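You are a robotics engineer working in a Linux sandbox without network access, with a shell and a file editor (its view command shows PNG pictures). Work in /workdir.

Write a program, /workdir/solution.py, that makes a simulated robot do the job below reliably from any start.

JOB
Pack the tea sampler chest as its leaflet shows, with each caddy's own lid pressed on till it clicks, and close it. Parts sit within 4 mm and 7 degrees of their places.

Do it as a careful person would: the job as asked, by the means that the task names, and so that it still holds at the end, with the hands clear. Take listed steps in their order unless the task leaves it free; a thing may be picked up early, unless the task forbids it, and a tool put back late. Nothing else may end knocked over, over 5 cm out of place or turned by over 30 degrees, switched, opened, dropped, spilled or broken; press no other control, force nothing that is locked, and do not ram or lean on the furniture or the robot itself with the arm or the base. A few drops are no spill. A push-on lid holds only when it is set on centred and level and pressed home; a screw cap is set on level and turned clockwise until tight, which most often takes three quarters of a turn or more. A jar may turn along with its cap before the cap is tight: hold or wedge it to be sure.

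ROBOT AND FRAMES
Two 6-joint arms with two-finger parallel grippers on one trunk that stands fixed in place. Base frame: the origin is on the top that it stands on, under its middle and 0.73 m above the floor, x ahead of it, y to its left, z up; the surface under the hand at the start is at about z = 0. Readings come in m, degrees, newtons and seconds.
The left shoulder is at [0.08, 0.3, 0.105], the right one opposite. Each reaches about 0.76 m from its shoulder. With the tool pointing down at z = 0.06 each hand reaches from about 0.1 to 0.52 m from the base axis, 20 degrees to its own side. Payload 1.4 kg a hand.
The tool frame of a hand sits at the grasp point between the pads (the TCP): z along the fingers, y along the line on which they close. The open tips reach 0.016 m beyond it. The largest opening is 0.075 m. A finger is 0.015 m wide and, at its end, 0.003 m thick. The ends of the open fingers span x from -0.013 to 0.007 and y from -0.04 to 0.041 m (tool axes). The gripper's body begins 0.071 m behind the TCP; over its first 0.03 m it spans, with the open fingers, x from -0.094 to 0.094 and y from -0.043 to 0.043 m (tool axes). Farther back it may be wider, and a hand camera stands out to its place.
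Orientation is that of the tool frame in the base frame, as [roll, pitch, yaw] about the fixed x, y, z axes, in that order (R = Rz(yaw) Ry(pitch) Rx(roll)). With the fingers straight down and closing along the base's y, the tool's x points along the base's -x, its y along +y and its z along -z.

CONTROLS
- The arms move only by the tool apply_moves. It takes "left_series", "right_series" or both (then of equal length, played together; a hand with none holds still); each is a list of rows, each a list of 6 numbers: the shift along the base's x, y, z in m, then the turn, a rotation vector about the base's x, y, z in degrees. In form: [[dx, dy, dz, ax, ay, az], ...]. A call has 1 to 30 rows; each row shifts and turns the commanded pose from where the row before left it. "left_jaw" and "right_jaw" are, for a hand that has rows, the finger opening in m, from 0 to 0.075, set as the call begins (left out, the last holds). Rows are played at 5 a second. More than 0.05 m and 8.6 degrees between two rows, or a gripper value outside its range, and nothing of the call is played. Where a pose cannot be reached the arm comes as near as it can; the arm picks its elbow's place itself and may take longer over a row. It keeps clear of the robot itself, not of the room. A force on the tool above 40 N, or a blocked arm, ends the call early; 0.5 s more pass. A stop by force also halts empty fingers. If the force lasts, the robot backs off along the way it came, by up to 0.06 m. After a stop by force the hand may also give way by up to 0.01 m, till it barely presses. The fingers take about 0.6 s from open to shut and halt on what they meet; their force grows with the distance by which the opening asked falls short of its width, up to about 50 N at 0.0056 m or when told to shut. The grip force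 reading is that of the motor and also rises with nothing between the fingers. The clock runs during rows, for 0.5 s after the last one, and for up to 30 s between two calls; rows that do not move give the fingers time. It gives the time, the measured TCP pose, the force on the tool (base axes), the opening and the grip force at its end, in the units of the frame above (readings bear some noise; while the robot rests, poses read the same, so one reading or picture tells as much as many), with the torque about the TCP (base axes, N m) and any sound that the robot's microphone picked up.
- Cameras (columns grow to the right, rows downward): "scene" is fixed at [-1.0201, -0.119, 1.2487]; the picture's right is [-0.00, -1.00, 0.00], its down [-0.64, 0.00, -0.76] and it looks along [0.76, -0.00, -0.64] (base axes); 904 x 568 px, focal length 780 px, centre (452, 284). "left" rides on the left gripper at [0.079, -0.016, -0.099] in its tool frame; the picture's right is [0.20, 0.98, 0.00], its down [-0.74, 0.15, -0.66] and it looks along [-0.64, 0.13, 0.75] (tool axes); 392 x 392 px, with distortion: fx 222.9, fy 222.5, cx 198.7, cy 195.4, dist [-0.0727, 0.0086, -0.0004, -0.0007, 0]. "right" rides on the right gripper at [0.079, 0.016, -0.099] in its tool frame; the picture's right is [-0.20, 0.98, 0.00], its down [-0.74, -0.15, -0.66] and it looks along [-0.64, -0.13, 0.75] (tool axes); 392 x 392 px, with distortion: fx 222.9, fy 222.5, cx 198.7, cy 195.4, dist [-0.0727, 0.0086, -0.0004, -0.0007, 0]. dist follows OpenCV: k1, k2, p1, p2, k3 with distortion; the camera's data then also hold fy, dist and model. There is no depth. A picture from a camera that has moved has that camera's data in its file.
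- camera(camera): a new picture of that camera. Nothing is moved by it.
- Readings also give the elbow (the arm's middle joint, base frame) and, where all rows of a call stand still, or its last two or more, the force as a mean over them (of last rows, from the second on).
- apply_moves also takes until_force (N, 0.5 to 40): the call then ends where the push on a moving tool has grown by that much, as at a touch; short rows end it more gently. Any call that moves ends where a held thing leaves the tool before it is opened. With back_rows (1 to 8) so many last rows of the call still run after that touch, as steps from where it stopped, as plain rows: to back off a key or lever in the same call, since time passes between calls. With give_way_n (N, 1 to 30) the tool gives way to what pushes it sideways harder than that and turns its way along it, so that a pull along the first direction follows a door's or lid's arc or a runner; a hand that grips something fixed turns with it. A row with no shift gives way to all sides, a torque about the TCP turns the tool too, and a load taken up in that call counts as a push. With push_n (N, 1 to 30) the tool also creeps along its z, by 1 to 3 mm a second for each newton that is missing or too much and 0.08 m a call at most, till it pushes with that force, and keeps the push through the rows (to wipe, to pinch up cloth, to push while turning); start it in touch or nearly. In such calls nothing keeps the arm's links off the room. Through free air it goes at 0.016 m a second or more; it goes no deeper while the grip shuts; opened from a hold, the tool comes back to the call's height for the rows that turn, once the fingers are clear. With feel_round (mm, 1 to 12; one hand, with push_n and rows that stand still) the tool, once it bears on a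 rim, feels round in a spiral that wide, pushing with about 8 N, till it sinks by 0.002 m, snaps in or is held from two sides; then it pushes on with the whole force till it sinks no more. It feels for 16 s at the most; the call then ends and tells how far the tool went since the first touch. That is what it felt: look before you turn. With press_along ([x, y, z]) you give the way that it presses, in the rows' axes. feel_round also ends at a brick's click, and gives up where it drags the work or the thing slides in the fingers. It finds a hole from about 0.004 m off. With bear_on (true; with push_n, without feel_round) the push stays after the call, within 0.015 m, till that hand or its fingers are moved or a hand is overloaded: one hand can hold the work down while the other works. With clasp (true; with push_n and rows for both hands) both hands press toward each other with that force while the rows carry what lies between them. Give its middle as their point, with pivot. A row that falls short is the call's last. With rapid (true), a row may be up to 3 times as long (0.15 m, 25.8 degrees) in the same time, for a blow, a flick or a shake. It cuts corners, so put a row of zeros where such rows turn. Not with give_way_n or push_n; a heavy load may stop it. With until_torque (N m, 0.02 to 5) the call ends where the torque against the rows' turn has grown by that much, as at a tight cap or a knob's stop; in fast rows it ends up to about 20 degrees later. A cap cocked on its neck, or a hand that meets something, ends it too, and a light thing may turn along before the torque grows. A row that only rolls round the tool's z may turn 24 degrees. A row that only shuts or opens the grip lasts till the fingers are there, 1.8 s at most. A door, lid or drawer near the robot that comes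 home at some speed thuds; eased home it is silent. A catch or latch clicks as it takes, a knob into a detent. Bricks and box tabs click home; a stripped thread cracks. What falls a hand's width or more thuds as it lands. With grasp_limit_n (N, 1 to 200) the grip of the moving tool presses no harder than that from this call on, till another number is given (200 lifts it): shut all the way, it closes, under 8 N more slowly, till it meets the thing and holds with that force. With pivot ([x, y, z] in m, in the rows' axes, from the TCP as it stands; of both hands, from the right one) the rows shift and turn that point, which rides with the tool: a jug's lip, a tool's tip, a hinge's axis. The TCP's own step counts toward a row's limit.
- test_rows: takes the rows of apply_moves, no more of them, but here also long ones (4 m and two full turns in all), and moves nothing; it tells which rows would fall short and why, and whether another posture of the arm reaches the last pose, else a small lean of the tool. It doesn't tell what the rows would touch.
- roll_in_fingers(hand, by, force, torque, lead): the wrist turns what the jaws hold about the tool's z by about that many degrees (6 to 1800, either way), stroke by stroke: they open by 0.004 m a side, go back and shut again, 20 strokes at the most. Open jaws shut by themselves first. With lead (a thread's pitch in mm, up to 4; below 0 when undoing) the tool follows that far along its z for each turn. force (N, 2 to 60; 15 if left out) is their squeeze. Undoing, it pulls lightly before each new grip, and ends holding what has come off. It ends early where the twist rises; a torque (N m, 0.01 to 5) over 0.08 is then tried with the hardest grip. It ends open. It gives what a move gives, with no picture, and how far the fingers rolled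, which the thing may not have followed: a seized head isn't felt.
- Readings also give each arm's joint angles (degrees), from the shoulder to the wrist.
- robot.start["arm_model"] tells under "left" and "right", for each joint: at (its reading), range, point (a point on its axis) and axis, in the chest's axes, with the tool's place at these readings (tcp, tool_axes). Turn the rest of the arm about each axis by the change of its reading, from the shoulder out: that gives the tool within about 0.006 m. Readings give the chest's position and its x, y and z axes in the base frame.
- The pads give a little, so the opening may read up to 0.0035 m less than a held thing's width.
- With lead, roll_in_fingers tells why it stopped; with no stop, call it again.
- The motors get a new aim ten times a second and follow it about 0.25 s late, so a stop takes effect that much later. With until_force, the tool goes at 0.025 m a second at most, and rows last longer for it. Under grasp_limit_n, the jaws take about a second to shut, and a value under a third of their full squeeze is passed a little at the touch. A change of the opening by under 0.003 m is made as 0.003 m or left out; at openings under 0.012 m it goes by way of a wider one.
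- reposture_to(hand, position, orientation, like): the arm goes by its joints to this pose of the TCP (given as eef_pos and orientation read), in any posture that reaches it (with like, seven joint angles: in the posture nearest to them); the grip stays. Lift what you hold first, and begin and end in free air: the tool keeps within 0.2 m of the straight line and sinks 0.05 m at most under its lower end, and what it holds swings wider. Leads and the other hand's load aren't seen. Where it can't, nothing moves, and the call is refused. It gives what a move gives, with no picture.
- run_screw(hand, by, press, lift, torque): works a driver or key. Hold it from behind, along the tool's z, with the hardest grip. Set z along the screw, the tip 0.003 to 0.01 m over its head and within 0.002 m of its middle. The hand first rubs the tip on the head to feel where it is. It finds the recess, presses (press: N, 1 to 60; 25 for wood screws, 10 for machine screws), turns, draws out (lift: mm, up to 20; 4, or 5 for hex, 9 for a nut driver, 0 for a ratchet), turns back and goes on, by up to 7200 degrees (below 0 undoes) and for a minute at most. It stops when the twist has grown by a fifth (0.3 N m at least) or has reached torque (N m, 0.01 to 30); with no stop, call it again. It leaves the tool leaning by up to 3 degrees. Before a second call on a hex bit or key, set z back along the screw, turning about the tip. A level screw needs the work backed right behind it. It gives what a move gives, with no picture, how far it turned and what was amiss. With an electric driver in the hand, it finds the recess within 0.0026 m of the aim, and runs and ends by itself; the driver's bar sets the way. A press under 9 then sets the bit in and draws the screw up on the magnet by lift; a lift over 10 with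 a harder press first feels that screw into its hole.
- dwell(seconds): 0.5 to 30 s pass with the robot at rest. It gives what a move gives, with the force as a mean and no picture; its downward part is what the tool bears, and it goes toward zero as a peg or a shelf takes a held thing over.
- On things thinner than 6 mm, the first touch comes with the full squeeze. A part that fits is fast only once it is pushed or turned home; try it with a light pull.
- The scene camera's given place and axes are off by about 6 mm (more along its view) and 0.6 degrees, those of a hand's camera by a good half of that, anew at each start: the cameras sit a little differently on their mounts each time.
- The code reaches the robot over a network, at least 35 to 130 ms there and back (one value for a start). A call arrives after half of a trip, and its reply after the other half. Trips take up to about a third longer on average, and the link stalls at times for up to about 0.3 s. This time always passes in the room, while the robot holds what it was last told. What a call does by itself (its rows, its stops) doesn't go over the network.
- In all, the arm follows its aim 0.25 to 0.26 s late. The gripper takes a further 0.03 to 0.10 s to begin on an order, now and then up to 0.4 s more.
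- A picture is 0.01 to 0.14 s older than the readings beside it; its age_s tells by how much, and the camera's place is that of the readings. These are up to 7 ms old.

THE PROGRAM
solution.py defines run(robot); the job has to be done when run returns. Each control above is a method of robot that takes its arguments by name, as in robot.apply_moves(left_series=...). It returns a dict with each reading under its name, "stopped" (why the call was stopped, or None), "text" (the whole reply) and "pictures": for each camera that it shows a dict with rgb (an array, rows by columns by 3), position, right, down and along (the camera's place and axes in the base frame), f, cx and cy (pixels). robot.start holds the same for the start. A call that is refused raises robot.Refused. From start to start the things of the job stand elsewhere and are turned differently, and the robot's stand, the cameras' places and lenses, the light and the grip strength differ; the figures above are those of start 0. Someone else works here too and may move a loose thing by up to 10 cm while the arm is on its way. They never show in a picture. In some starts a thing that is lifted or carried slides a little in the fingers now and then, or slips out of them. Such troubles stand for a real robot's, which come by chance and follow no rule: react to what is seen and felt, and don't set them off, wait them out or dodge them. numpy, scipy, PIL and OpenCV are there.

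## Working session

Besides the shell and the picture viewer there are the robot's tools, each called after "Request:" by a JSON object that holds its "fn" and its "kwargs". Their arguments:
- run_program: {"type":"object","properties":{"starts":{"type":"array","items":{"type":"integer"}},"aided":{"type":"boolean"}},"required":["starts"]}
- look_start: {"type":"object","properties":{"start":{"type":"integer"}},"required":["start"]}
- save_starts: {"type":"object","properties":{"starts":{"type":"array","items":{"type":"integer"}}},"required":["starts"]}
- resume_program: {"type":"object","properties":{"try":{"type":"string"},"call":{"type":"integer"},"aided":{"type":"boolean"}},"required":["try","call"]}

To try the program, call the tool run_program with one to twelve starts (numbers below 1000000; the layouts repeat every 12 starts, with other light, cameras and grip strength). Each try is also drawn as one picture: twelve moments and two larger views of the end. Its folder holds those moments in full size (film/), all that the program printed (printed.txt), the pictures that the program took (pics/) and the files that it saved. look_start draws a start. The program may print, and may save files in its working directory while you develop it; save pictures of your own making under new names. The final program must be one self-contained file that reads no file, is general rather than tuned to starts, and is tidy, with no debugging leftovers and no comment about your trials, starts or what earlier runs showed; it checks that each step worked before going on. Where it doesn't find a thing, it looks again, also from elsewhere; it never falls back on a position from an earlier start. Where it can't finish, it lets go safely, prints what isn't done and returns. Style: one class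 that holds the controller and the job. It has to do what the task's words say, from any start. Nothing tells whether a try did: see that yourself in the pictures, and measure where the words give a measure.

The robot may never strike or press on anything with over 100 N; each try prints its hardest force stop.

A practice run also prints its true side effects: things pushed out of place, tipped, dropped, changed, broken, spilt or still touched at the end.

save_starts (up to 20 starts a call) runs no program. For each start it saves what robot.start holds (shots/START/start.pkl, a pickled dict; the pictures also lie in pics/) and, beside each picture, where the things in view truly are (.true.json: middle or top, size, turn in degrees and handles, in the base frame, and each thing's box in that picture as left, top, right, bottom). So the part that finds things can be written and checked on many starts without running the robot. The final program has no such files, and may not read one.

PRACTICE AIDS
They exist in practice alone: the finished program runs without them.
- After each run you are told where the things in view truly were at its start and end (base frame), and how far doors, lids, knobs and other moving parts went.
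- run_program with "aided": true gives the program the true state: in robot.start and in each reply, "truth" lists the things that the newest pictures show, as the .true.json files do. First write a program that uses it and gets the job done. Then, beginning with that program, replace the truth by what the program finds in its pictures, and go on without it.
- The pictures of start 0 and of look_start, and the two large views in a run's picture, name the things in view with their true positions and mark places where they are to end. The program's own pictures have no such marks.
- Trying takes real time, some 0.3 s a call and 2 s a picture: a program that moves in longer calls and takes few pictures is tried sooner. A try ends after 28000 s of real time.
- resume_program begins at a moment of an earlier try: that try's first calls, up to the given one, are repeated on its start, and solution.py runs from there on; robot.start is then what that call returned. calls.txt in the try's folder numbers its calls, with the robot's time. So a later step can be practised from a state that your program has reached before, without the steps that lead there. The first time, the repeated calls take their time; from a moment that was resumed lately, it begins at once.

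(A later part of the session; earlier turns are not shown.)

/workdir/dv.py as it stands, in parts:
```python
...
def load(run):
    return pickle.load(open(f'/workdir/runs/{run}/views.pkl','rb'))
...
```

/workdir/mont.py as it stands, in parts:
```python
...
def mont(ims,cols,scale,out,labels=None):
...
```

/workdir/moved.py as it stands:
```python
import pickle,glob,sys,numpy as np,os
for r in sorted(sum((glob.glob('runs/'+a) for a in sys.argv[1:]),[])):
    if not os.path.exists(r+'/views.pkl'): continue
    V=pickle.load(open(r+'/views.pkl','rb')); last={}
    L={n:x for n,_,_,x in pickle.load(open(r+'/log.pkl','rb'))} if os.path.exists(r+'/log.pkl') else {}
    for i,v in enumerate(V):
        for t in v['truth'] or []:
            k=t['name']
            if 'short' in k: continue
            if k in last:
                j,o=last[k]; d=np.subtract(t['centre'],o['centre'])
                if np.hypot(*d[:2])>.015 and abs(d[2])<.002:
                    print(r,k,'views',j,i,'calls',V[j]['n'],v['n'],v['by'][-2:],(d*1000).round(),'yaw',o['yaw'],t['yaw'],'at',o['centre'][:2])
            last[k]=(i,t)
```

```bash
cd /workdir && cat dev.py && ls runs/041_start92 && wc -l runs/041_start92/dev.txt && cat runs/041_start92/printed.txt | tail -20
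```

```text
# dev harness: records views, counts calls, checkpoints for resume
import sys,pickle,time,os,copy,traceback,numpy as np,cv2
sys.path.insert(0,'/workdir')
import packer as P
from packer import *
np.set_printoptions(precision=1,suppress=True,linewidth=170)
LOG=[None]
def log(*a):
    if LOG[0] is None: LOG[0]=open('dev.txt','w',buffering=1)
    print(*a,file=LOG[0])
class Tap:
    def __init__(s,robot): s.r=robot; s.start=robot.start; s.Refused=robot.Refused; s.n=0; s.truth=robot.start.get('truth'); s.log=[]; s.t=0; s.spent={}
    def __getattr__(s,name):
        f=getattr(s.r,name)
        def g(**k):
            s.n+=1; t0=time.time(); r=f(**k); s.spent[name]=s.spent.get(name,0)+time.time()-t0; s.truth=r.get('truth') or s.truth; s.t=r.get('t',s.t)
            if 'pictures' in r and r['pictures']: s.pic=r['pictures']
            s.log.append((s.n,name,k,{a:b for a,b in r.items() if a not in('pictures','truth')}))
            odd={a:b for a,b in r.items() if a not in s.start and a not in('taken','truth','stopped') and 'mean' not in a and 'allow' not in a}
            if r.get('stopped') or odd: log('  !! #%d t%.1f'%(s.n,s.t),str(r.get('stopped'))[:70],str({a:b for a,b in odd.items() if not a.startswith('stopped')})[:200])
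            return r
        return g
def snapshot(p):
    ids={id(t):i for i,t in enumerate(p.things)}
    ref=lambda o:None if o is None else o.side if hasattr(o,'joints') else ids[id(o)]
    return dict(state=p.state.copy(),cov=p.covariance.astype(np.float32) if False else p.covariance.copy(),
      things=[{**{k:copy.deepcopy(v) for k,v in vars(t).items() if k not in('tint','shape','parent','holder','seat','handhold')},'parent':ref(t.parent)} for t in p.things],
      arms={s:{**{k:copy.deepcopy(v) for k,v in vars(a).items() if k!='held'},'held':ref(a.held)} for s,a in p.arms.items()},
      extra={k:copy.deepcopy(v) for k,v in vars(p).items() if k in('fixtures','done','order','table','packed','leaflet')})
def restore(p,d):
    ref=lambda o:None if o is None else p.arms[o] if isinstance(o,str) else p.things[o]
    p.state,p.covariance=d['state'].copy(),d['cov'].astype(float)
    for t,e in zip(p.things,d['things']): vars(t).update(copy.deepcopy(e)); t.parent=ref(e['parent'])
    for s,e in d['arms'].items(): vars(p.arms[s]).update(copy.deepcopy(e)); p.arms[s].held=ref(e['held'])
    vars(p).update(copy.deepcopy(d['extra']))
    if len(p.fixtures)>5:
        if 'leaflet' not in d['extra']: p.fixtures[4]=p.fixtures[4]-[0,0,0,.007]
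        p.leaflet=p.fixtures[4]
def nm(t): return getattr(t,'name','jaws')
class Stop(Exception): pass
class Dev(P.TeaChestPacker):
    def __init__(s,robot):
        s.views=[]; s.marks={}; s.done=0; super().__init__(Tap(robot)); s.t0=time.time()
    def take_picture(s,arm):
        d=snapshot(s); v=super().take_picture(arm)
        s.views.append(dict(n=s.robot.n,side=arm.side,snap=d,pic=s.robot.pic[arm.side],truth=s.robot.truth,by=[f.name for f in traceback.extract_stack()[-5:-1]])); v.index=len(s.views)-1
        return v
    def fit_pose(s,*a): f=super().fit_pose(*a); s.fits=getattr(s,'fits',[])[-70:]+[f]; return f
    def survey(s):
        if not s.done: super().survey(); s.done=1; s.mark('surveyed')
    only=None; first=None
    def install(s,t,h,*a):
        if t.parent is h: s.packed.append(t.name); return True
        if s.only is not None:
            if not any(t is o for o in s.only): return True
        if t.base is None: t.fallen=True
        ok=super().install(t,h,*a)
        if not ok: log('FAILED',t.name); raise Stop()
        s.done+=1; s.mark(f'done {s.done-1}'); return ok
    def attempt(s,t,h,seat,m):
        if s.right.held is t:
            if m(s.right,h,s.bring(s.right,h,seat)): return True
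        if s.first: f,s.first=s.first,None; f(t)
        return super().attempt(t,h,seat,m)
    chaos=None
    def play_rows(s,arm,commands,**k):
        t=arm.held; by=[f.name for f in traceback.extract_stack()[-5:-1]]
        if s.chaos and t is not None and s.chaos.get(t.name,0)>0 and ('bring' in by or ('take' in by and s.rng.random()<.15)) and len(commands)>4:
            s.chaos[t.name]-=1; i=s.rng.integers(2,len(commands)); super().play_rows(arm,commands[:i],**k); log('  CHAOS',t.name,i,len(commands))
            P.TeaChestPacker.set_jaw(s,arm,arm.grasp.width+.003); P.TeaChestPacker.set_jaw(s,arm,0.0); s.check_grips(); return super().play_rows(arm,commands[i:],**k)
        return super().play_rows(arm,commands,**k)
    def rummage(s,vs,t):
        t0=time.time(); ok=super().rummage(vs,t); E=s.frame(t); log(f'   v{vs[0].index} rummage {t.name} {ok} {time.time()-t0:.0f}s',s.carry(E,[0,0,t.shape.size[2]/2])/MM,'tilt',round(np.arccos(E[2,2].clip(-1,1))/DEG)); s.tell(t); return ok
    def tell(s,t):
        c=[x for x in s.robot.truth or [] if x['name'].replace('small ','').replace('caddy lid','lid').replace('glazed ','')==t.name]
        if c: x=min(c,key=lambda x:norm(x['centre']-s.frame(t)[:3,3])); log('   TRUE',np.array(x['centre'])/MM,'tilt',x['tilt'])
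    def hand_over(s,g,grasp,place):
        log('  hand_over from',g.side,'at',place[:3,3]/MM,'width',grasp.width/MM,'apart',round(s.apart(s.present_grasp(g),grasp)/MM,1),s.solve(g,place@s.present_grasp(g).pose)/DEG,s.solve(s.other(g),place@grasp.pose)/DEG)
        ok=super().hand_over(g,grasp,place); s.mark('passed' if ok else 'unpassed'); return ok
    def turn_over(s,t,*a): log('  turn_over',t.name); return super().turn_over(t,*a)
    def put_away(s,arm): log('  put_away',arm.held.name); return super().put_away(arm)
    def take(s,arm,t,g):
        log(f'  take {arm.side} {t.name} w{g.width/MM:.0f} o{g.opening/MM:.0f} score {g.score:.0f} lean',round(np.arccos(-(s.frame(t)@g.turn@g.pose)[2,2].clip(-1,1))/DEG))
        ok=super().take(arm,t,g)
        if ok: s.mark('took '+t.name)
        return ok
    def check_grips(s):
        t=s.right.held or s.left.held; z=t and s.frame(t)[:3,3]/MM
        try: super().check_grips()
        except LookupError: log('  LOST at',z); s.mark('lost '+t.name); raise
    def track(s,v,t,*a):
        b=s.seen_from(v.arm,t); s.fits=[]; ok=super().track(v,t,*a); f=max(s.fits,key=lambda f:f.evidence-6*f.surprise)
        log(f'   v{v.index} track {nm(t)} {ok} n{f.matched} s{f.share:.2f} e{f.evidence:.0f}',s.vector(inv(b)@s.seen_from(v.arm,t))/MM_DEG); return ok
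    def locate(s,t,arm=None):
        log('  locate',t.name); n=len(s.views); s.limit=n+(16 if s.done else 40)
        try: super().locate(t,arm)
        finally: s.limit=1e9
    def look_from(s,*a):
        if len(s.views)>getattr(s,'limit',1e9): raise RuntimeError('locate limit')
        return super().look_from(*a)
    def search(s,vs,t):
        ok=super().search(vs,t); log(f'   v{vs[0].index} search {t.name} {ok}',s.frame(t)[:3,3]/MM if ok else ''); return ok
    def guide(s,arm,h,seat,*w,**k):
        m=super().guide(arm,h,seat,*w,**k); log(f'   #{s.robot.n} to',np.array(w[-1][1:],float),'->',m,'F',arm.force); return m
    def push(s,arm,pose,f):
        super().push(arm,pose,f); log(f'   #{s.robot.n} push {f} ->',s.difference(s.tool(arm),pose)/MM_DEG,'F',arm.force)
    def relay(s,t,*a):
        log('  relay',t.name); t0=time.time(); return super().relay(t,*a)
    def peek(s,t):
        s.take_picture(s.right); c=s.frame(t)[:2,3]
        x=min([x for x in s.robot.truth if x['name'].split()[-1]==t.name.split()[-1]],key=lambda x:norm(x['centre'][:2]-c)); log('   TRUE',x['centre'],x['yaw'],x['tilt'],x['foot_top_z'])
    def set_jaw(s,arm,o,*a):
        super().set_jaw(arm,o,*a); log(f'   #{s.robot.n} jaw {o/MM:.0f} -> {arm.gap/MM:.1f}',s.reply[arm.side+'_finger_force'])
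    def mark(s,name):
        while name in s.marks: name+='+'
        s.marks[name]=(s.robot.n,snapshot(s)); log('== %s call %d t %.0f real %.0f'%(name,s.robot.n,s.robot.t,time.time()-s.t0),{k:round(v) for k,v in s.robot.spent.items()})
    def resume(s,run,name):
        n,d=pickle.load(open(f'/workdir/runs/{run}/marks.pkl','rb'))[name]; restore(s,d); s.robot.n=n
        if s.table is None: s.table=ConvexHull([[.1,.25],[.35,.25],[.55,-.15],[.45,-.45],[.12,-.2]]).equations
        for a in s.arms.values():
            if a.held and a.grasp is None: a.grasp=s.upright_grasps(a.held,0)[0]; a.held.home=s.flat(.3,-.3)
    def save(s):
        pickle.dump(s.views,open('views.pkl','wb')); pickle.dump(s.marks,open('marks.pkl','wb')); pickle.dump(s.robot.log,open('log.pkl','wb'))
    def true(s,name):
        return [t for t in s.robot.truth or [] if t['name']==name]

def main(robot,run=None,mark=None,patch=None):
    p=Dev(robot)
    try:
        if robot.start['t']>0: p.resume(run,mark)
        if patch: patch(p)
        p.pack(); print('done',p.done-1)
    except (RuntimeError,LookupError,Stop) as e: print('FAILED',e); log('FAILED',e)
    finally: p.save()
def prep(p,*idx,calib=True):
    p.only=[p.things[i] for i in idx]; t=p.only[0]; p.first=p.look_for_fallen; t.fallen=True
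    p.set_jaw(p.right,.07); p.move(p.right,p.aloft(p.right,p.tool(p.right)))
    if calib: b=t.base; t.base=None; p.study_caddies(); t.base=b
def chaos(p,caddies=2,cover=1,lids=0,dividers=0):
    p.rng=r=np.random.default_rng(int(abs(p.robot.start['right_ft_force'][0]*1000+p.robot.start['left_joint angles'][1]*7713))); C=list(CELLS)
    p.chaos={**{c+' caddy':1 for c in r.choice(C,caddies,replace=False)},**{c+' lid':1 for c in r.choice(C,lids,replace=False)},'chest lid':int(r.random()<cover),str(r.choice(['long divider','short divider'])):int(r.random()<dividers)}
calls.txt
dev.txt
film
film.png
log.pkl
marks.pkl
pics
printed.txt
solution.py
views.pkl
215 runs/041_start92/dev.txt
Trouble: the short divider does not go into its place.
FAILED 
```

```bash
cd /workdir && grep -v ' track \| jaw \| push ' runs/041_start92/dev.txt | sed "s/ real .*//" | cut -c1-150 | sed -n 1,130p
```

```text
  locate chest
   v4 search chest True [ 375.8 -204.6   -0. ]
   v9 search chest True [ 345.2 -209.5    0. ]
   v10 search long divider True [136.7 -78.8   5. ]
   v10 search short divider True [  90.1 -126.2    5. ]
   v10 search short divider True [ 264.7 -252.3    4.8]
   v10 search red caddy True [248.1  21.7   0. ]
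   v10 search yellow caddy True [248.6 -85.4  -0. ]
   v10 search green caddy True [284.2 114.   -0. ]
   v10 search blue caddy False 
   v10 search purple caddy True [321.4 -49.5  -0. ]
   v10 search black caddy False 
   v10 search red lid True [ 357.1 -482.8   -0. ]
   v10 search yellow lid True [ 556.  -478.2   -0. ]
   v10 search green lid True [ 295.9 -403.1   -0. ]
   v10 search blue lid True [ 501.6 -399.9   -0. ]
   v10 search purple lid True [ 467.8 -471.1   -0. ]
   v10 search black lid True [ 385.1 -416.2   -0. ]
   v10 search chest lid True [ 576.5 -338.9    0.1]
   v18 search blue caddy True [192.1  92.8  -0. ]
   v18 search black caddy False 
  locate black caddy
   v23 search black caddy False 
   v24 search black caddy False 
   v25 search black caddy False 
   v26 search black caddy False 
   v27 search black caddy False 
   v28 search black caddy False 
   v29 search black caddy False 
   v30 search black caddy False 
   v31 search black caddy False 
   v32 search black caddy False 
   v33 search black caddy False 
   v34 search black caddy False 
   v35 search black caddy False 
   v36 search black caddy False 
   v37 search black caddy False 
   v38 search black caddy False 
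   v39 search black caddy False 
   v40 search black caddy False 
   v41 search black caddy True [165.8 -28.9  -0. ]
== surveyed call 89 t 159
  take right long divider w4 o24 score 38 lean 0
== took long divider call 95 t 171
   v43 search chest True [ 302.9 -214.     0.1]
   #100 to [-2.  0. 44.  0.  4.] -> [-2.1 -1.3 45.4 -0.   3.9  0. ] F [ 0.8  1.  -0.1]
   #102 to [-2.  0. 44.  0.  4.] -> [-1.9 -0.5 45.4  0.2  4.1  0. ] F [-0.3  1.2 -0.9]
   #104 to [ 2.  0. 24.  0.  4.] -> [ 1.2  0.4 24.3  0.   4.1  0. ] F [-2.8  0.6 -1.2]
   #105 to [ 9.  0. 11.  0.  0.] -> [ 6.4  1.1 10.6 -0.1  1.   0.2] F [-0.1  0.3  1. ]
   #106 to [ 0.  0. -5.] -> [ 3.3  0.9 -1.5 -0.1 -0.3 -0.1] F [ 1.3 -1.2  4.1]
== done 1 call 110 t 200
  take right short divider w4 o24 score 34 lean 5
== took short divider call 116 t 212
   #119 to [-2.   0.  44.   0.   6.1] -> [-2.8 -0.2 43.8 -0.1  6.3  0. ] F [0.7 1.1 1.1]
   #122 to [ 2.   0.  24.   0.   6.1] -> [-0.1  0.3 25.6 -0.1  6.4  0. ] F [0.  0.4 0.2]
   #123 to [ 9.  0. 18.  0.  0.] -> [ 3.   0.1 19.   0.3  1.  -0.2] F [-0.3 -1.7  0. ]
   #124 to [0. 0. 8.] -> [-2.2 -0.5  7.9  0.  -0.4 -0.1] F [3.  0.2 1.4]
   #125 to [ 0.  0. -5.] -> [-1.6  0.  -0.9  0.1 -0.2 -0.1] F [0.8 0.8 5.6]
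== done 2 call 129 t 244
  take right short divider w4 o24 score 23 lean 0
  locate short divider
   v52 search short divider False 
  take right short divider w4 o24 score 18 lean 5
  locate short divider
  take right short divider w4 o24 score 7 lean 5
  locate short divider
  take right short divider w4 o24 score 5 lean 0
  locate short divider
  take right short divider w4 o24 score -5 lean 0
  locate short divider
  take right short divider w4 o24 score -5 lean 5
  locate short divider
   v63 search short divider False 
  turn_over short divider
  take right short divider w4 o26 score -7 lean 15
  locate short divider
   v66 search short divider False 
  take right short divider w4 o24 score -2 lean 20
  locate short divider
  turn_over short divider
  take right short divider w4 o26 score -3 lean 30
  locate short divider
  take right short divider w4 o24 score -7 lean 20
  locate short divider
  turn_over short divider
  take right short divider w4 o26 score -10 lean 15
  locate short divider
  take right short divider w4 o24 score -1 lean 20
  locate short divider
  take right short divider w4 o24 score -11 lean 21
   v78 search short divider False 
  locate short divider
  take right short divider w4 o24 score -15 lean 20
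  locate short divider
  turn_over short divider
  take right short divider w4 o26 score -0 lean 16
  locate short divider
   v83 search short divider True [ 309.4 -130.8    5. ]
  take right short divider w4 o24 score 17 lean 5
  locate short divider
FAILED short divider
FAILED 
```

```bash
cd /workdir && cat dv.py ov.py mont.py; grep -n 'track short\|jaw' runs/041_start92/dev.txt | sed -n 1,60p | cut -c1-140
```

```text
# dev helpers: offline packer, overlays, dimension fits
import pickle,numpy as np,cv2,importlib,copy
import packer as P
from packer import *
from mont import mont
np.set_printoptions(precision=2,suppress=True,linewidth=170)
class Fake:
    def __init__(s,start): s.start=start; s.pic=None
    def camera(s,camera): return {'pictures':{camera:s.pic}}
def offline(start=5):
    return P.TeaChestPacker(Fake(pickle.load(open(f'/workdir/shots/{start%12}/start.pkl','rb'))))
def show(p,arm,joints,play,gap,pic):
    arm.joints,arm.play,arm.gap=joints,play,gap; p.robot.pic=pic
    v=p.take_picture(arm); v.raw=pic['rgb']; return v
def overlay(p,v,items,scale=2,crop=None,gamma=.8):
    """items: (thing,pose or None)"""
    im=cv2.resize((255*(v.raw[:,:,::-1]/255.)**gamma).astype(np.uint8),None,fx=scale,fy=scale,interpolation=cv2.INTER_CUBIC)
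    cols=[(0,255,0),(255,255,0),(0,255,0),(255,0,255),(255,0,255)]+[(255,255,255)]*3
    for t,M in items:
        if M is None: M=p.seen_from(v.arm,t)
        pts,_,_,cu=p.visible_edges(v,p.assembly(t),M,p.obstacles(v,t))
        for u,c in zip((p.project(v,pts)+.5)*scale-.5,cu): cv2.circle(im,(int(u[0]*16),int(u[1]*16)),12,cols[c],-1,cv2.LINE_AA,4)
    if crop:
        t,M=items[0]
        if M is None: M=p.seen_from(v.arm,t)
        c=(p.project(v,p.carry(M,[[0,0,t.shape.size[2]*.6 if hasattr(t.shape,'size') else 0]]))[0]*scale).astype(int); r=int(crop*scale)
        c=np.clip(c,0,im.shape[0]); im=cv2.copyMakeBorder(im,r,r,r,r,0)[c[1]:c[1]+2*r,c[0]:c[0]+2*r]
    return im
def tthing(p,name):
    w=name.split()
    if name=='sampler chest': return p.chest
    if name=='glazed chest lid': return p.cover
    if name=='long divider': return p.dividers[0]
    if name=='short divider': return p.dividers[1]
    if name.endswith('caddy lid'): return p.lids[w[0]]
    if name.endswith('caddy'): return p.caddies[w[1]]
def tpose(p,t): return p.flat(*t['centre'][:2],t['foot_top_z'][0],t['yaw']*DEG)
def cov(p,arm,t): return p.uncertainty(arm,t)
def load(run):
    return pickle.load(open(f'/workdir/runs/{run}/views.pkl','rb'))
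def replay(p,V,full=False):
    e=V['snap']['arms'][V['side']]
    if full:
        import dev; dev.restore(p,V['snap'])
    return show(p,p.arms[V['side']],e['joints'],e['play'],e['gap'],V['pic'])
def mk(p,t,gap=None):
    if t.kind=='jaws': return p.jaws_shape(gap)
    if t.kind=='divider': return p.divider_shape(P.D['dl'] if 'long' in t.name else P.D['ds'])
    return getattr(p,t.kind+'_shape')()
def adj(M):
    R=M[:3,:3]; x,y,z=M[:3,3]; K=np.array([[0,-z,y],[z,0,-x],[-y,x,0]]); return np.block([[R,K@R],[np.zeros((3,3)),R]])
def dimfit(p,obs,free,reaches=(5,4,3,2,2,2),camsd=(.5,.12),thingsd=(10,10,.3,.2,.2,10)):
    """obs: list of (view,cam pose,thing). Things' bases are changed."""
    views=list({id(v):v for v,_,_ in obs}.values()); things=list({id(t):t for _,_,t in obs}.values())
    vi={id(v):i for i,v in enumerate(views)}; ti={id(t):i for i,t in enumerate(things)}
    nd=len(free); n=nd+6*len(views)+6*len(things); x=np.zeros(n)
    pr=np.r_[np.full(nd,1/9.),np.tile(1/np.square(np.repeat(camsd,3)*MM_DEG),len(views)),np.tile(1/np.square(np.array(thingsd)*MM_DEG),len(things))]
    W={id(t):p.frame(t) for t in things}; OB={(id(v),id(t)):o for v,_,t in obs for o in [v.obst[id(t)]]}
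    for R in reaches:
        A=np.diag(pr); b=-pr*x; b[:nd]=0; res=[]
        for v,C,t in obs:
            sv=slice(nd+6*vi[id(v)],nd+6*vi[id(v)]+6); st=slice(nd+6*len(views)+6*ti[id(t)],nd+6*len(views)+6*ti[id(t)]+6)
            M=p.motion(x[sv])@inv(C)@W[id(t)]@p.motion(x[st]); ob=OB[id(v),id(t)]
            t.shape=mk(p,t,v.gap); off,rows,w=p.find_edges(v,t,M,ob,R)
            if len(off)==0: continue
            p0=p.visible_edges(v,t,M,ob)[0]; J=np.zeros((len(off),n)); ok=True
            for k,name in enumerate(free):
                P.D[name]+=1e-4; t.shape=mk(p,t,v.gap); p1=p.visible_edges(v,t,M,ob)[0]; P.D[name]-=1e-4
                if len(p1)!=len(p0): ok=False; break
                J[:,k]=(((p1-p0)@M[:3,:3])*rows[:,:3]).sum(1)/1e-4
            if not ok: continue
            J[:,sv]=rows@adj(inv(M)); J[:,st]=rows; w=w/(1+(off/(.25*R))**2)/(.25*R)**2/4
            A+=J.T@(J*w[:,None]); b+=J.T@(w*off); res.append(off[w>0])
        d=np.linalg.solve(A,b); x+=d
        for k,name in enumerate(free): P.D[name]+=d[k]
    sd=np.sqrt(np.diag(inv(A)))
    print({k:(round(float(P.D[k]),2),round(float(s),2)) for k,s in zip(free,sd)},'mad',np.median(abs(np.concatenate(res))).round(2))
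    out=[]
    for v,C,t in obs:
        i=nd+6*vi[id(v)]; j=nd+6*len(views)+6*ti[id(t)]; t.shape=mk(p,t,v.gap); out.append((v,t,p.motion(x[i:i+6])@inv(C)@W[id(t)]@p.motion(x[j:j+6])))
    return out

def truths(V):
    T={}
    for v in V:
        for t in v['truth'] or []:
            k=t['name']
            if k=='short divider' and any(o['name']==k and abs(np.subtract(o['centre'],t['centre'])).max()>.01 for o in T.values() if o is T.get(k)): k+='2'
            T.setdefault(k,t)
    return T
def errors(p,T,G=np.eye(4)):
    """estimated minus true, in the thing's frame; G: true->est"""
    out={}
    for t in p.things:
        if t.base is None: continue
        c=[x for x in T.values() if tthing(p,x['name']) is not None and tthing(p,x['name']).name==t.name]
        if not c: continue
        E=p.frame(t); M=min((G@tpose(p,x) for x in c),key=lambda M:norm(M[:2,3]-E[:2,3]))
        out[t.name+('2' if t is p.dividers[2] else '')]=p.vector(inv(p.nearest_turn(t,M,E))@E)/MM_DEG
    return out
# ov.py run scale crop(y0,y1,x0,x1) idx:thingindex,...
from dv import *
import sys
run=sys.argv[1]; sc=float(sys.argv[2]); y0,y1,x0,x1=[int(int(a)*sc) for a in sys.argv[3].split(',')]
V=load(run); p=offline(0); ims=[]; labs=[]
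for a in sys.argv[4:]:
    i,_,ts=a.partition(':'); v=replay(p,V[int(i)],True); its=[]
    for t in ts.split(','):
        if t:
            th=p.things[int(t.rstrip('t'))]
            if t.endswith('t'): p.track(v,th)
            its.append((th,None))
    ims.append(overlay(p,v,its,sc)[y0:y1,x0:x1]); labs.append(a)
mont(ims,max(1,min(len(ims),1500//(x1-x0))),1,'v/a.png',labs)
import sys,cv2,numpy as np,glob
def mont(ims,cols,scale,out,labels=None):
    L=[]
    for i,im in enumerate(ims):
        if isinstance(im,str):
            lab=im.split('/')[-1]; im=cv2.imread(im)
        else: lab=labels[i] if labels else str(i)
        im=cv2.resize(im,None,fx=scale,fy=scale,interpolation=cv2.INTER_CUBIC if scale>1 else cv2.INTER_AREA)
        cv2.putText(im,lab,(4,im.shape[0]-6),0,0.5,(255,255,255),1)
        L.append(im)
    h=max(i.shape[0] for i in L); w=max(i.shape[1] for i in L)
    L=[cv2.copyMakeBorder(i,0,h-i.shape[0],0,w-i.shape[1],0) for i in L]
    while len(L)%cols: L.append(np.zeros_like(L[0]))
    cv2.imwrite(out,np.vstack([np.hstack(L[i:i+cols]) for i in range(0,len(L),cols)]))
if __name__=='__main__':
    mont(sys.argv[4:],int(sys.argv[2]),float(sys.argv[3]),sys.argv[1])
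1:   v0 track jaws True n98 s0.84 e454 [ 0.  -2.7 -0.4  0.2  0.   0. ]
2:   #2 jaw 30 -> 30.5 0.0
3:   v1 track jaws True n79 s0.90 e432 [ 0.1 -0.  -0.4  0.1  0.1  0.1]
4:   #4 jaw 70 -> 69.6 0.0
5:   v2 track jaws True n98 s0.76 e485 [-1.3 -2.1  1.1 -0.   0.  -0.1]
6:   #7 jaw 30 -> 30.2 0.0
7:   v3 track jaws True n65 s0.77 e273 [ 0.  -0.  -0.1  0.   0.1 -0.1]
8:   #9 jaw 70 -> 70.3 0.1
73:   #94 jaw 0 -> 3.4 36.0
87:   #108 jaw 16 -> 16.3 0.0
92:   v47 track short divider True n59 s0.54 e38 [ 0.7  0.1 -0.  -0.   0.   0.2]
93:   #115 jaw 0 -> 3.4 35.5
95:   v48 track short divider True n68 s0.71 e455 [ 0.3  0.3 -0.2 -0.1  0.6  0.3]
98:   v49 track short divider True n71 s0.97 e557 [ 0.2  0.  -0.1 -0.1 -0.2 -0. ]
104:   #127 jaw 16 -> 16.3 0.1
106:   v50 track short divider True n78 s1.00 e459 [-0.3 -0.   0.   0.  -0.  -0.2]
109:   v51 track short divider True n36 s0.81 e153 [ 0.1 -0.4  0.1  0.1  0.1  0.3]
110:   #134 jaw 0 -> 10.1 33.4
111:   #135 jaw 24 -> 24.2 0.1
113:   v52 track short divider False n26 s0.46 e43 [ 0.  0.  0.  0. -0. -0.]
115:   v53 track short divider True n28 s0.60 e63 [ 5.6 -0.  -0.4 -0.  -0.1 -4.6]
117:   v54 track short divider True n46 s1.00 e239 [-1.5  2.6  0.   0.   0.   4.9]
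118:   #145 jaw 0 -> 10.1 33.4
119:   #146 jaw 24 -> 24.2 0.0
121:   v55 track short divider True n79 s1.00 e283 [2.6 1.4 0.7 0.1 0.1 0.1]
123:   v56 track short divider True n59 s0.58 e154 [-0.5  1.1 -0.   0.  -0.1  0. ]
124:   #154 jaw 0 -> 10.1 33.9
125:   #155 jaw 24 -> 24.2 0.2
127:   v57 track short divider True n89 s1.00 e321 [ 0.3  3.4 -0.9  0.1  0.3  0.1]
129:   v58 track short divider True n84 s0.83 e455 [ 0.6 -0.7 -0.1  0.2 -0.3 -0.2]
130:   #163 jaw 0 -> 10.3 33.2
131:   #164 jaw 24 -> 24.2 0.0
133:   v59 track short divider True n84 s1.00 e303 [-0.2  1.1  0.4  0.1 -0.   0. ]
135:   v60 track short divider True n84 s0.84 e459 [ 0.5  0.8 -0.2  0.1 -0.1 -0.1]
136:   #172 jaw 0 -> 10.1 33.6
137:   #173 jaw 24 -> 24.2 0.0
139:   v61 track short divider True n84 s1.00 e302 [-0.4  1.   0.4  0.1  0.  -0. ]
141:   v62 track short divider True n66 s0.62 e208 [-0.6  1.7  0.3  0.2 -0.  -0.1]
142:   #181 jaw 0 -> 10.1 33.4
143:   #182 jaw 24 -> 24.2 0.1
145:   v63 track short divider False n47 s0.50 e13 [ 0.  0.  0.  0. -0. -0.]
147:   v64 track short divider True n70 s1.00 e221 [-1.3  4.7 -1.   0.  -0.2 -0.4]
150:   v65 track short divider True n48 s0.58 e78 [-0.4 -1.5  0.3  0.   0.1  0.4]
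151:   #195 jaw 0 -> 10.3 33.3
152:   #196 jaw 26 -> 26.4 0.1
154:   v66 track short divider False n53 s0.45 e15 [ 0.  0. -0.  0. -0. -0.]
156:   v67 track short divider True n81 s0.93 e242 [-6.9  5.7 -1.   0.1 -0.2 -0.3]
158:   v68 track short divider True n81 s0.89 e453 [ 4.1 -1.8 -0.3  0.1 -0.   0.7]
159:   #207 jaw 0 -> 10.1 33.2
160:   #208 jaw 24 -> 24.2 0.0
162:   v69 track short divider True n98 s0.82 e330 [-3.   0.9 -0.9  0.2  0.4  0. ]
165:   v70 track short divider True n81 s0.89 e307 [ 0.3 -1.9  0.4  0.   0.2 -0. ]
166:   #219 jaw 0 -> 10.1 33.3
167:   #220 jaw 26 -> 26.2 0.0
169:   v71 track short divider True n98 s0.88 e332 [-1.   3.9 -1.1  0.1  0.2  0.6]
171:   v72 track short divider True n84 s0.93 e492 [ 1.5 -1.   0.2  0.3 -0.2 -0.2]
172:   #228 jaw 0 -> 10.1 36.7
173:   #229 jaw 24 -> 24.2 0.1
175:   v73 track short divider True n99 s0.94 e336 [-0.8  2.  -0.6  0.2  0.1  0. ]
178:   v74 track short divider True n70 s0.63 e198 [-0.9  1.  -0.3  0.4  0.1  0. ]
```

View /workdir/runs/041_start92/film.png

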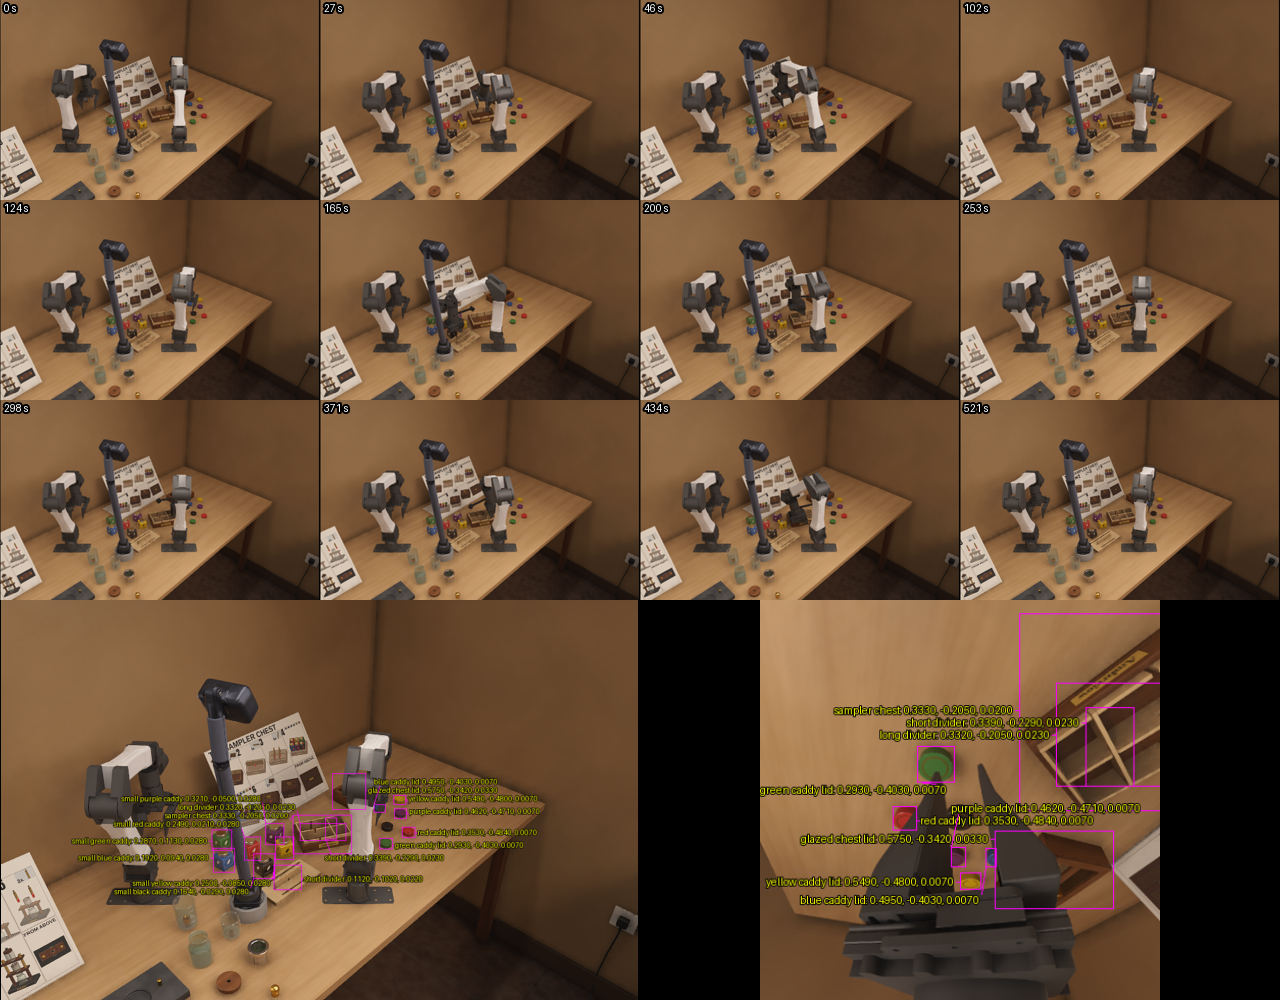

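```bash
cd /workdir && sed -n 9,75p runs/041_start92/dev.txt | grep -v 'search black' | cut -c1-140; cat > t68.py <<'E'
from dv import *
import sys
V=load(sys.argv[1])
for i,v in enumerate(V[:int(sys.argv[2])]):
    print(i,v['n'],v['side'],[(t['name'],np.array(t['centre']).round(3).tolist(),t['yaw']) for t in v['truth'] or [] if t['name']==sys.argv[3]])
E
python t68.py 041_start92 45 'sampler chest'
```

```text
  locate chest
   v4 search chest True [ 375.8 -204.6   -0. ]
   v5 track chest True n356 s0.91 e1172 [ 4.1 -0.9  0.1  0.1 -0.4 -0. ]
   v6 track chest True n385 s0.76 e1467 [ 0.1  0.9  0.1  0.3  0.1 -0.1]
   v7 track chest True n465 s0.73 e1302 [-1.1 -0.8 -0.3 -0.2  0.   0. ]
   v8 track chest True n409 s0.87 e1702 [ 0.5 -0.2  0.2  0.1 -0.1 -0. ]
   v9 track chest False n103 s0.16 e-1114 [ 0.  0.  0. -0. -0.  0.]
   v9 search chest True [ 345.2 -209.5    0. ]
   v10 search long divider True [136.7 -78.8   5. ]
   v10 search short divider True [  90.1 -126.2    5. ]
   v10 search short divider True [ 264.7 -252.3    4.8]
   v10 search red caddy True [248.1  21.7   0. ]
   v10 search yellow caddy True [248.6 -85.4  -0. ]
   v10 search green caddy True [284.2 114.   -0. ]
   v10 search blue caddy False 
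   v10 search purple caddy True [321.4 -49.5  -0. ]
   v10 search red lid True [ 357.1 -482.8   -0. ]
   v10 search yellow lid True [ 556.  -478.2   -0. ]
   v10 search green lid True [ 295.9 -403.1   -0. ]
   v10 search blue lid True [ 501.6 -399.9   -0. ]
   v10 search purple lid True [ 467.8 -471.1   -0. ]
   v10 search chest lid True [ 576.5 -338.9    0.1]
   v18 track green caddy True n46 s0.68 e114 [ 3.3 -0.4 -1.3  0.4 -0.8 -1.9]
   v18 track red caddy True n93 s0.67 e156 [-0.7 -1.3 -0.   0.4  0.3  0.6]
   v18 track purple caddy True n87 s0.64 e108 [ 0.2  1.5  0.6  0.1 -0.1  1.3]
   v19 track red caddy True n114 s0.64 e161 [ 0.4  1.8 -1.2  0.3  0.2  0.4]
   v19 track green caddy True n26 s0.71 e13 [ 0.3  0.3 -0.1 -0.   0.  -0.1]
   v19 track purple caddy True n104 s0.57 e73 [-0.3  0.1  1.1 -0.  -0.2  0.5]
   v20 track green caddy True n136 s0.72 e244 [-1.1 -0.3 -0.5  0.   0.3 -0.4]
   v20 track red caddy True n161 s0.79 e405 [ 0.5  0.6 -0.3  0.2  0.   0.2]
   v20 track purple caddy True n114 s0.81 e356 [-0.5  0.3 -0.2 -0.   0.2  0.1]
   v21 track purple caddy True n142 s0.77 e273 [-0.9 -0.9 -0.   0.   0.1  0. ]
   v21 track red caddy True n135 s0.76 e356 [ 0.2 -0.2 -0.2 -0.  -0.  -0. ]
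   v21 track yellow caddy True n38 s0.92 e75 [ 0.8 -0.5  0.2 -0.   0.   0.1]
   v22 track red caddy True n112 s0.58 e89 [-0.5  0.1  0.4 -0.   0.1  0. ]
   v22 track yellow caddy True n83 s0.65 e48 [ 0.4 -0.5  0.4 -0.1 -0.   0.5]
   v22 track green caddy True n98 s0.61 e213 [ 0.2  0.2 -0.2  0.1  0.   0.1]
   v18 search blue caddy True [192.1  92.8  -0. ]
  locate black caddy
== surveyed call 89 t 159 real 329 {'camera': 55, 'apply_moves': 165}
  take right long divider w4 o24 score 38 lean 0
   v42 track long divider True n122 s1.00 e649 [-0.7 -0.1 -0.7  0.   0.1 -0.2]
   #94 jaw 0 -> 3.4 36.0
== took long divider call 95 t 171 real 347 {'camera': 58, 'apply_moves': 181}
   v43 track long divider True n80 s0.94 e541 [-0.3  0.4 -0.3  0.   0.3  0.3]
0 1 left [('sampler chest', [0.372, -0.207, 0.02], -72.0)]
1 3 left [('sampler chest', [0.372, -0.207, 0.02], -72.0)]
2 6 right [('sampler chest', [0.372, -0.207, 0.02], -72.0)]
3 8 right [('sampler chest', [0.372, -0.207, 0.02], -72.0)]
4 11 right [('sampler chest', [0.372, -0.207, 0.02], -72.0)]
5 13 right [('sampler chest', [0.372, -0.207, 0.02], -72.0)]
6 15 right [('sampler chest', [0.372, -0.207, 0.02], -72.0)]
7 17 right [('sampler chest', [0.372, -0.207, 0.02], -72.0)]
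8 19 right [('sampler chest', [0.372, -0.207, 0.02], -72.0)]
9 21 right [('sampler chest', [0.327, -0.212, 0.02], -73.0)]
10 23 right [('sampler chest', [0.303, -0.214, 0.02], -74.0)]
11 25 right [('sampler chest', [0.303, -0.214, 0.02], -74.0)]
12 27 right [('sampler chest', [0.303, -0.214, 0.02], -74.0)]
13 29 right [('sampler chest', [0.303, -0.214, 0.02], -74.0)]
14 31 right [('sampler chest', [0.303, -0.214, 0.02], -74.0)]
15 33 right [('sampler chest', [0.303, -0.214, 0.02], -74.0)]
16 35 right [('sampler chest', [0.303, -0.214, 0.02], -74.0)]
17 37 right [('sampler chest', [0.303, -0.214, 0.02], -74.0)]
18 40 left [('sampler chest', [0.303, -0.214, 0.02], -74.0)]
19 42 left [('sampler chest', [0.303, -0.214, 0.02], -74.0)]
20 44 left [('sampler chest', [0.303, -0.214, 0.02], -74.0)]
21 46 left [('sampler chest', [0.303, -0.214, 0.02], -74.0)]
22 48 left [('sampler chest', [0.303, -0.214, 0.02], -74.0)]
23 51 right [('sampler chest', [0.303, -0.214, 0.02], -74.0)]
24 53 right [('sampler chest', [0.303, -0.214, 0.02], -74.0)]
25 55 right [('sampler chest', [0.303, -0.214, 0.02], -74.0)]
26 57 right [('sampler chest', [0.303, -0.214, 0.02], -74.0)]
27 59 right [('sampler chest', [0.303, -0.214, 0.02], -74.0)]
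28 61 right [('sampler chest', [0.303, -0.214, 0.02], -74.0)]
29 63 right [('sampler chest', [0.303, -0.214, 0.02], -74.0)]
30 65 right [('sampler chest', [0.303, -0.214, 0.02], -74.0)]
31 68 left [('sampler chest', [0.303, -0.214, 0.02], -74.0)]
32 70 left [('sampler chest', [0.303, -0.214, 0.02], -74.0)]
33 72 left [('sampler chest', [0.303, -0.214, 0.02], -74.0)]
34 74 left [('sampler chest', [0.303, -0.214, 0.02], -74.0)]
35 76 left [('sampler chest', [0.303, -0.214, 0.02], -74.0)]
36 79 right [('sampler chest', [0.303, -0.214, 0.02], -74.0)]
37 81 right [('sampler chest', [0.303, -0.214, 0.02], -74.0)]
38 83 right [('sampler chest', [0.303, -0.214, 0.02], -74.0)]
39 85 right [('sampler chest', [0.303, -0.214, 0.02], -74.0)]
40 87 right [('sampler chest', [0.303, -0.214, 0.02], -74.0)]
41 89 right [('sampler chest', [0.303, -0.214, 0.02], -74.0)]
42 91 right [('sampler chest', [0.303, -0.214, 0.02], -74.0)]
43 97 right [('sampler chest', [0.303, -0.214, 0.02], -74.0)]
44 99 right [('sampler chest', [0.303, -0.214, 0.02], -74.0)]
```

```bash
cd /workdir && python t68.py 041_start92 45 'small black caddy' | awk 'NR%3==0' ; python - <<'E'
from dv import *
V=load('041_start92')
mont([V[i]['pic']['rgb'][:,:,::-1].copy() for i in (9,10,14,15,16,17,19,41)],4,1,'v/a.png',[str(i) for i in (9,10,14,15,16,17,19,41)])
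E
```

```text
2 6 right [('small black caddy', [0.164, -0.029, 0.028], -48.0)]
5 13 right [('small black caddy', [0.164, -0.029, 0.028], -48.0)]
8 19 right [('small black caddy', [0.164, -0.029, 0.028], -48.0)]
11 25 right [('small black caddy', [0.164, -0.029, 0.028], -48.0)]
14 31 right [('small black caddy', [0.164, -0.029, 0.028], -48.0)]
17 37 right [('small black caddy', [0.164, -0.029, 0.028], -48.0)]
20 44 left [('small black caddy', [0.164, -0.029, 0.028], -48.0)]
23 51 right [('small black caddy', [0.164, -0.029, 0.028], -48.0)]
26 57 right [('small black caddy', [0.164, -0.029, 0.028], -48.0)]
29 63 right [('small black caddy', [0.164, -0.029, 0.028], -48.0)]
32 70 left [('small black caddy', [0.164, -0.029, 0.028], -48.0)]
35 76 left [('small black caddy', [0.164, -0.029, 0.028], -48.0)]
38 83 right [('small black caddy', [0.164, -0.029, 0.028], -48.0)]
41 89 right [('small black caddy', [0.164, -0.029, 0.028], -48.0)]
44 99 right [('small black caddy', [0.164, -0.029, 0.028], -48.0)]
```

View /workdir/v/a.png

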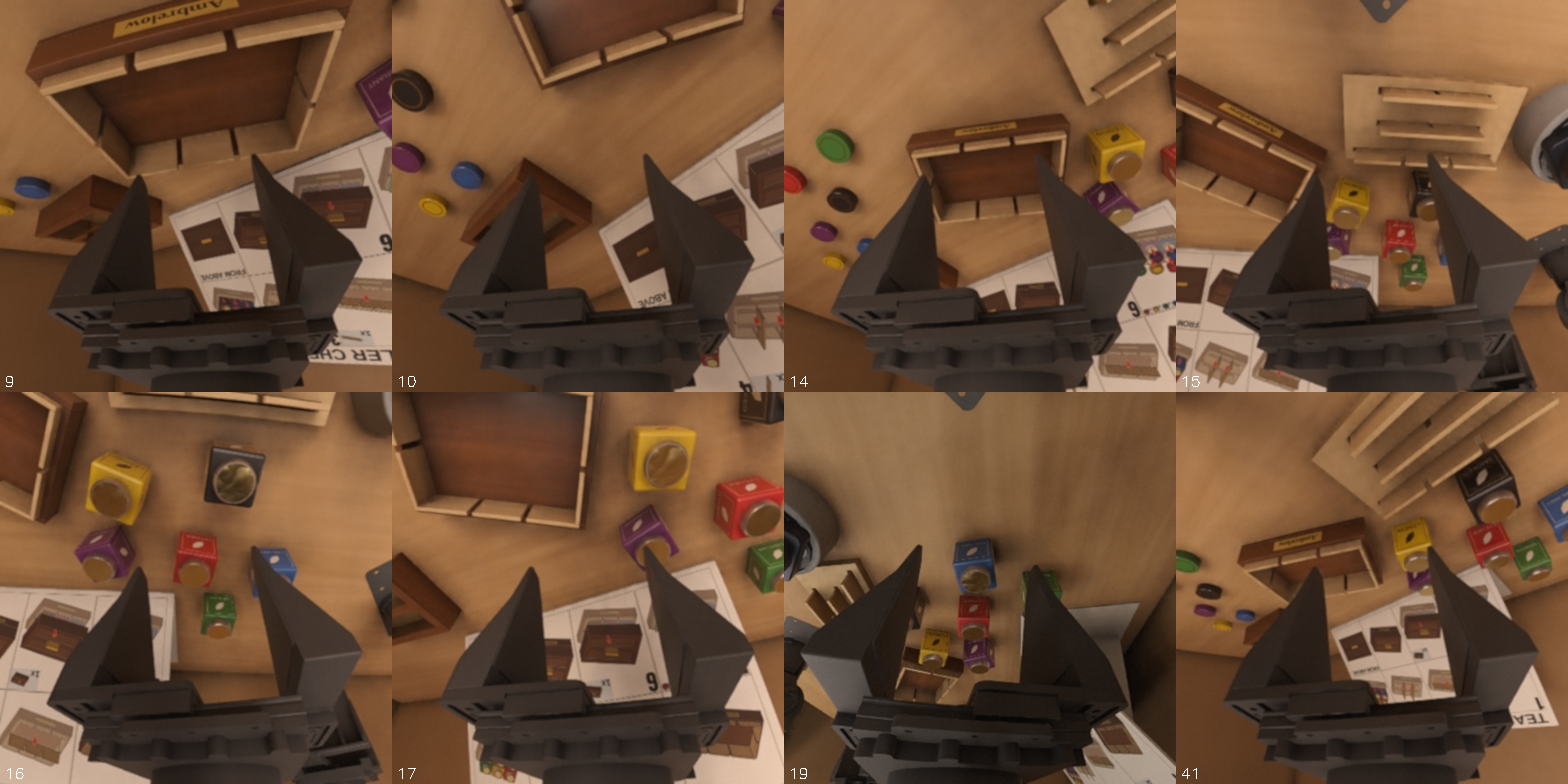

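```bash
cd /workdir && cat runs/041_start96/printed.txt | tail; awk '/done 15/{f=1} f' runs/041_start96/dev.txt | sed "s/ real .*//" | cut -c1-150 | head -90; python moved.py 2>&1 | tail -30
```

```text
Trouble: the purple caddy slipped out of the fingers.
Trouble: the red caddy slipped out of the fingers.
Trouble: the chest lid slipped out of the fingers.
Trouble: locate limit.
FAILED 
== done 15 call 427 t 822
  take right chest lid w40 o66 score 23 lean 25
   v113 track chest lid True n362 s0.86 e1549 [-0.2  0.   0.7  0.   0.   0. ]
   v114 track chest lid True n334 s0.85 e1766 [-0.6  0.3  0.1  0.  -0.  -0. ]
   #433 jaw 0 -> 39.6 49.7
== took chest lid call 434 t 831
  CHAOS chest lid 14 16
  LOST at [367.  -50.1  88.6]
== lost chest lid call 437 t 837
   #439 jaw 70 -> 69.7 0.0
  locate chest lid
   v115 search chest lid False 
   v115 rummage chest lid False 46s [366.6 -50.1  34. ] tilt 1
   TRUE [360. -63.  68.] tilt 5
   v118 search chest lid False 
   v118 rummage chest lid False 6s [366.6 -50.1  34. ] tilt 1
   TRUE [360. -63.  68.] tilt 5
   v121 search chest lid False 
   v121 rummage chest lid False 23s [366.6 -50.1  34. ] tilt 1
   TRUE [360. -63.  68.] tilt 5
   v124 search chest lid False 
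   v124 rummage chest lid False 32s [366.6 -50.1  34. ] tilt 1
   TRUE [360. -63.  68.] tilt 5
   v127 search chest lid False 
   v127 rummage chest lid False 28s [366.6 -50.1  34. ] tilt 1
   TRUE [360. -63.  68.] tilt 5
FAILED chest lid
FAILED 
```

```bash
cd /workdir && cat t66.py; python - <<'E'
from dv import *
V=load('041_start96')
print([ (t['name'],t['centre'],t['yaw'],t['tilt'],t['foot_top_z']) for t in V[115]['truth'] if 'chest' in t['name']])
mont([V[i]['pic']['rgb'][:,:,::-1].copy() for i in (114,115,116,117,118,119,120,121)],4,1,'v/a.png',[str(i) for i in (114,115,116,117,118,119,120,121)])
E
```

```text
from dv import *
import time
for run,idx in (('038_start84',(0,1,2)),('038_start84',(3,4,5)),('038_start84',(6,7,8)),('037_start84',(114,115,116))):
    V=load(run); p=offline(0); vs=[replay(p,V[i],True) for i in idx]; t=p.cover; t.fallen=True; t0=time.time()
    c=p.likeliest_pose(vs,t)
    print(run,idx,None if c is None else (p.carry(c[0],[0,0,.033])/MM,np.arccos(c[0][2,2])/DEG,p.weigh(vs,t,c[0],RESTING).evidence),time.time()-t0)
[('sampler chest', [0.363, -0.059, 0.02], -42.0, 0, [0.0, 0.04]), ('glazed chest lid', [0.36, -0.063, 0.068], -41.0, 5, [0.03, 0.106])]
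```

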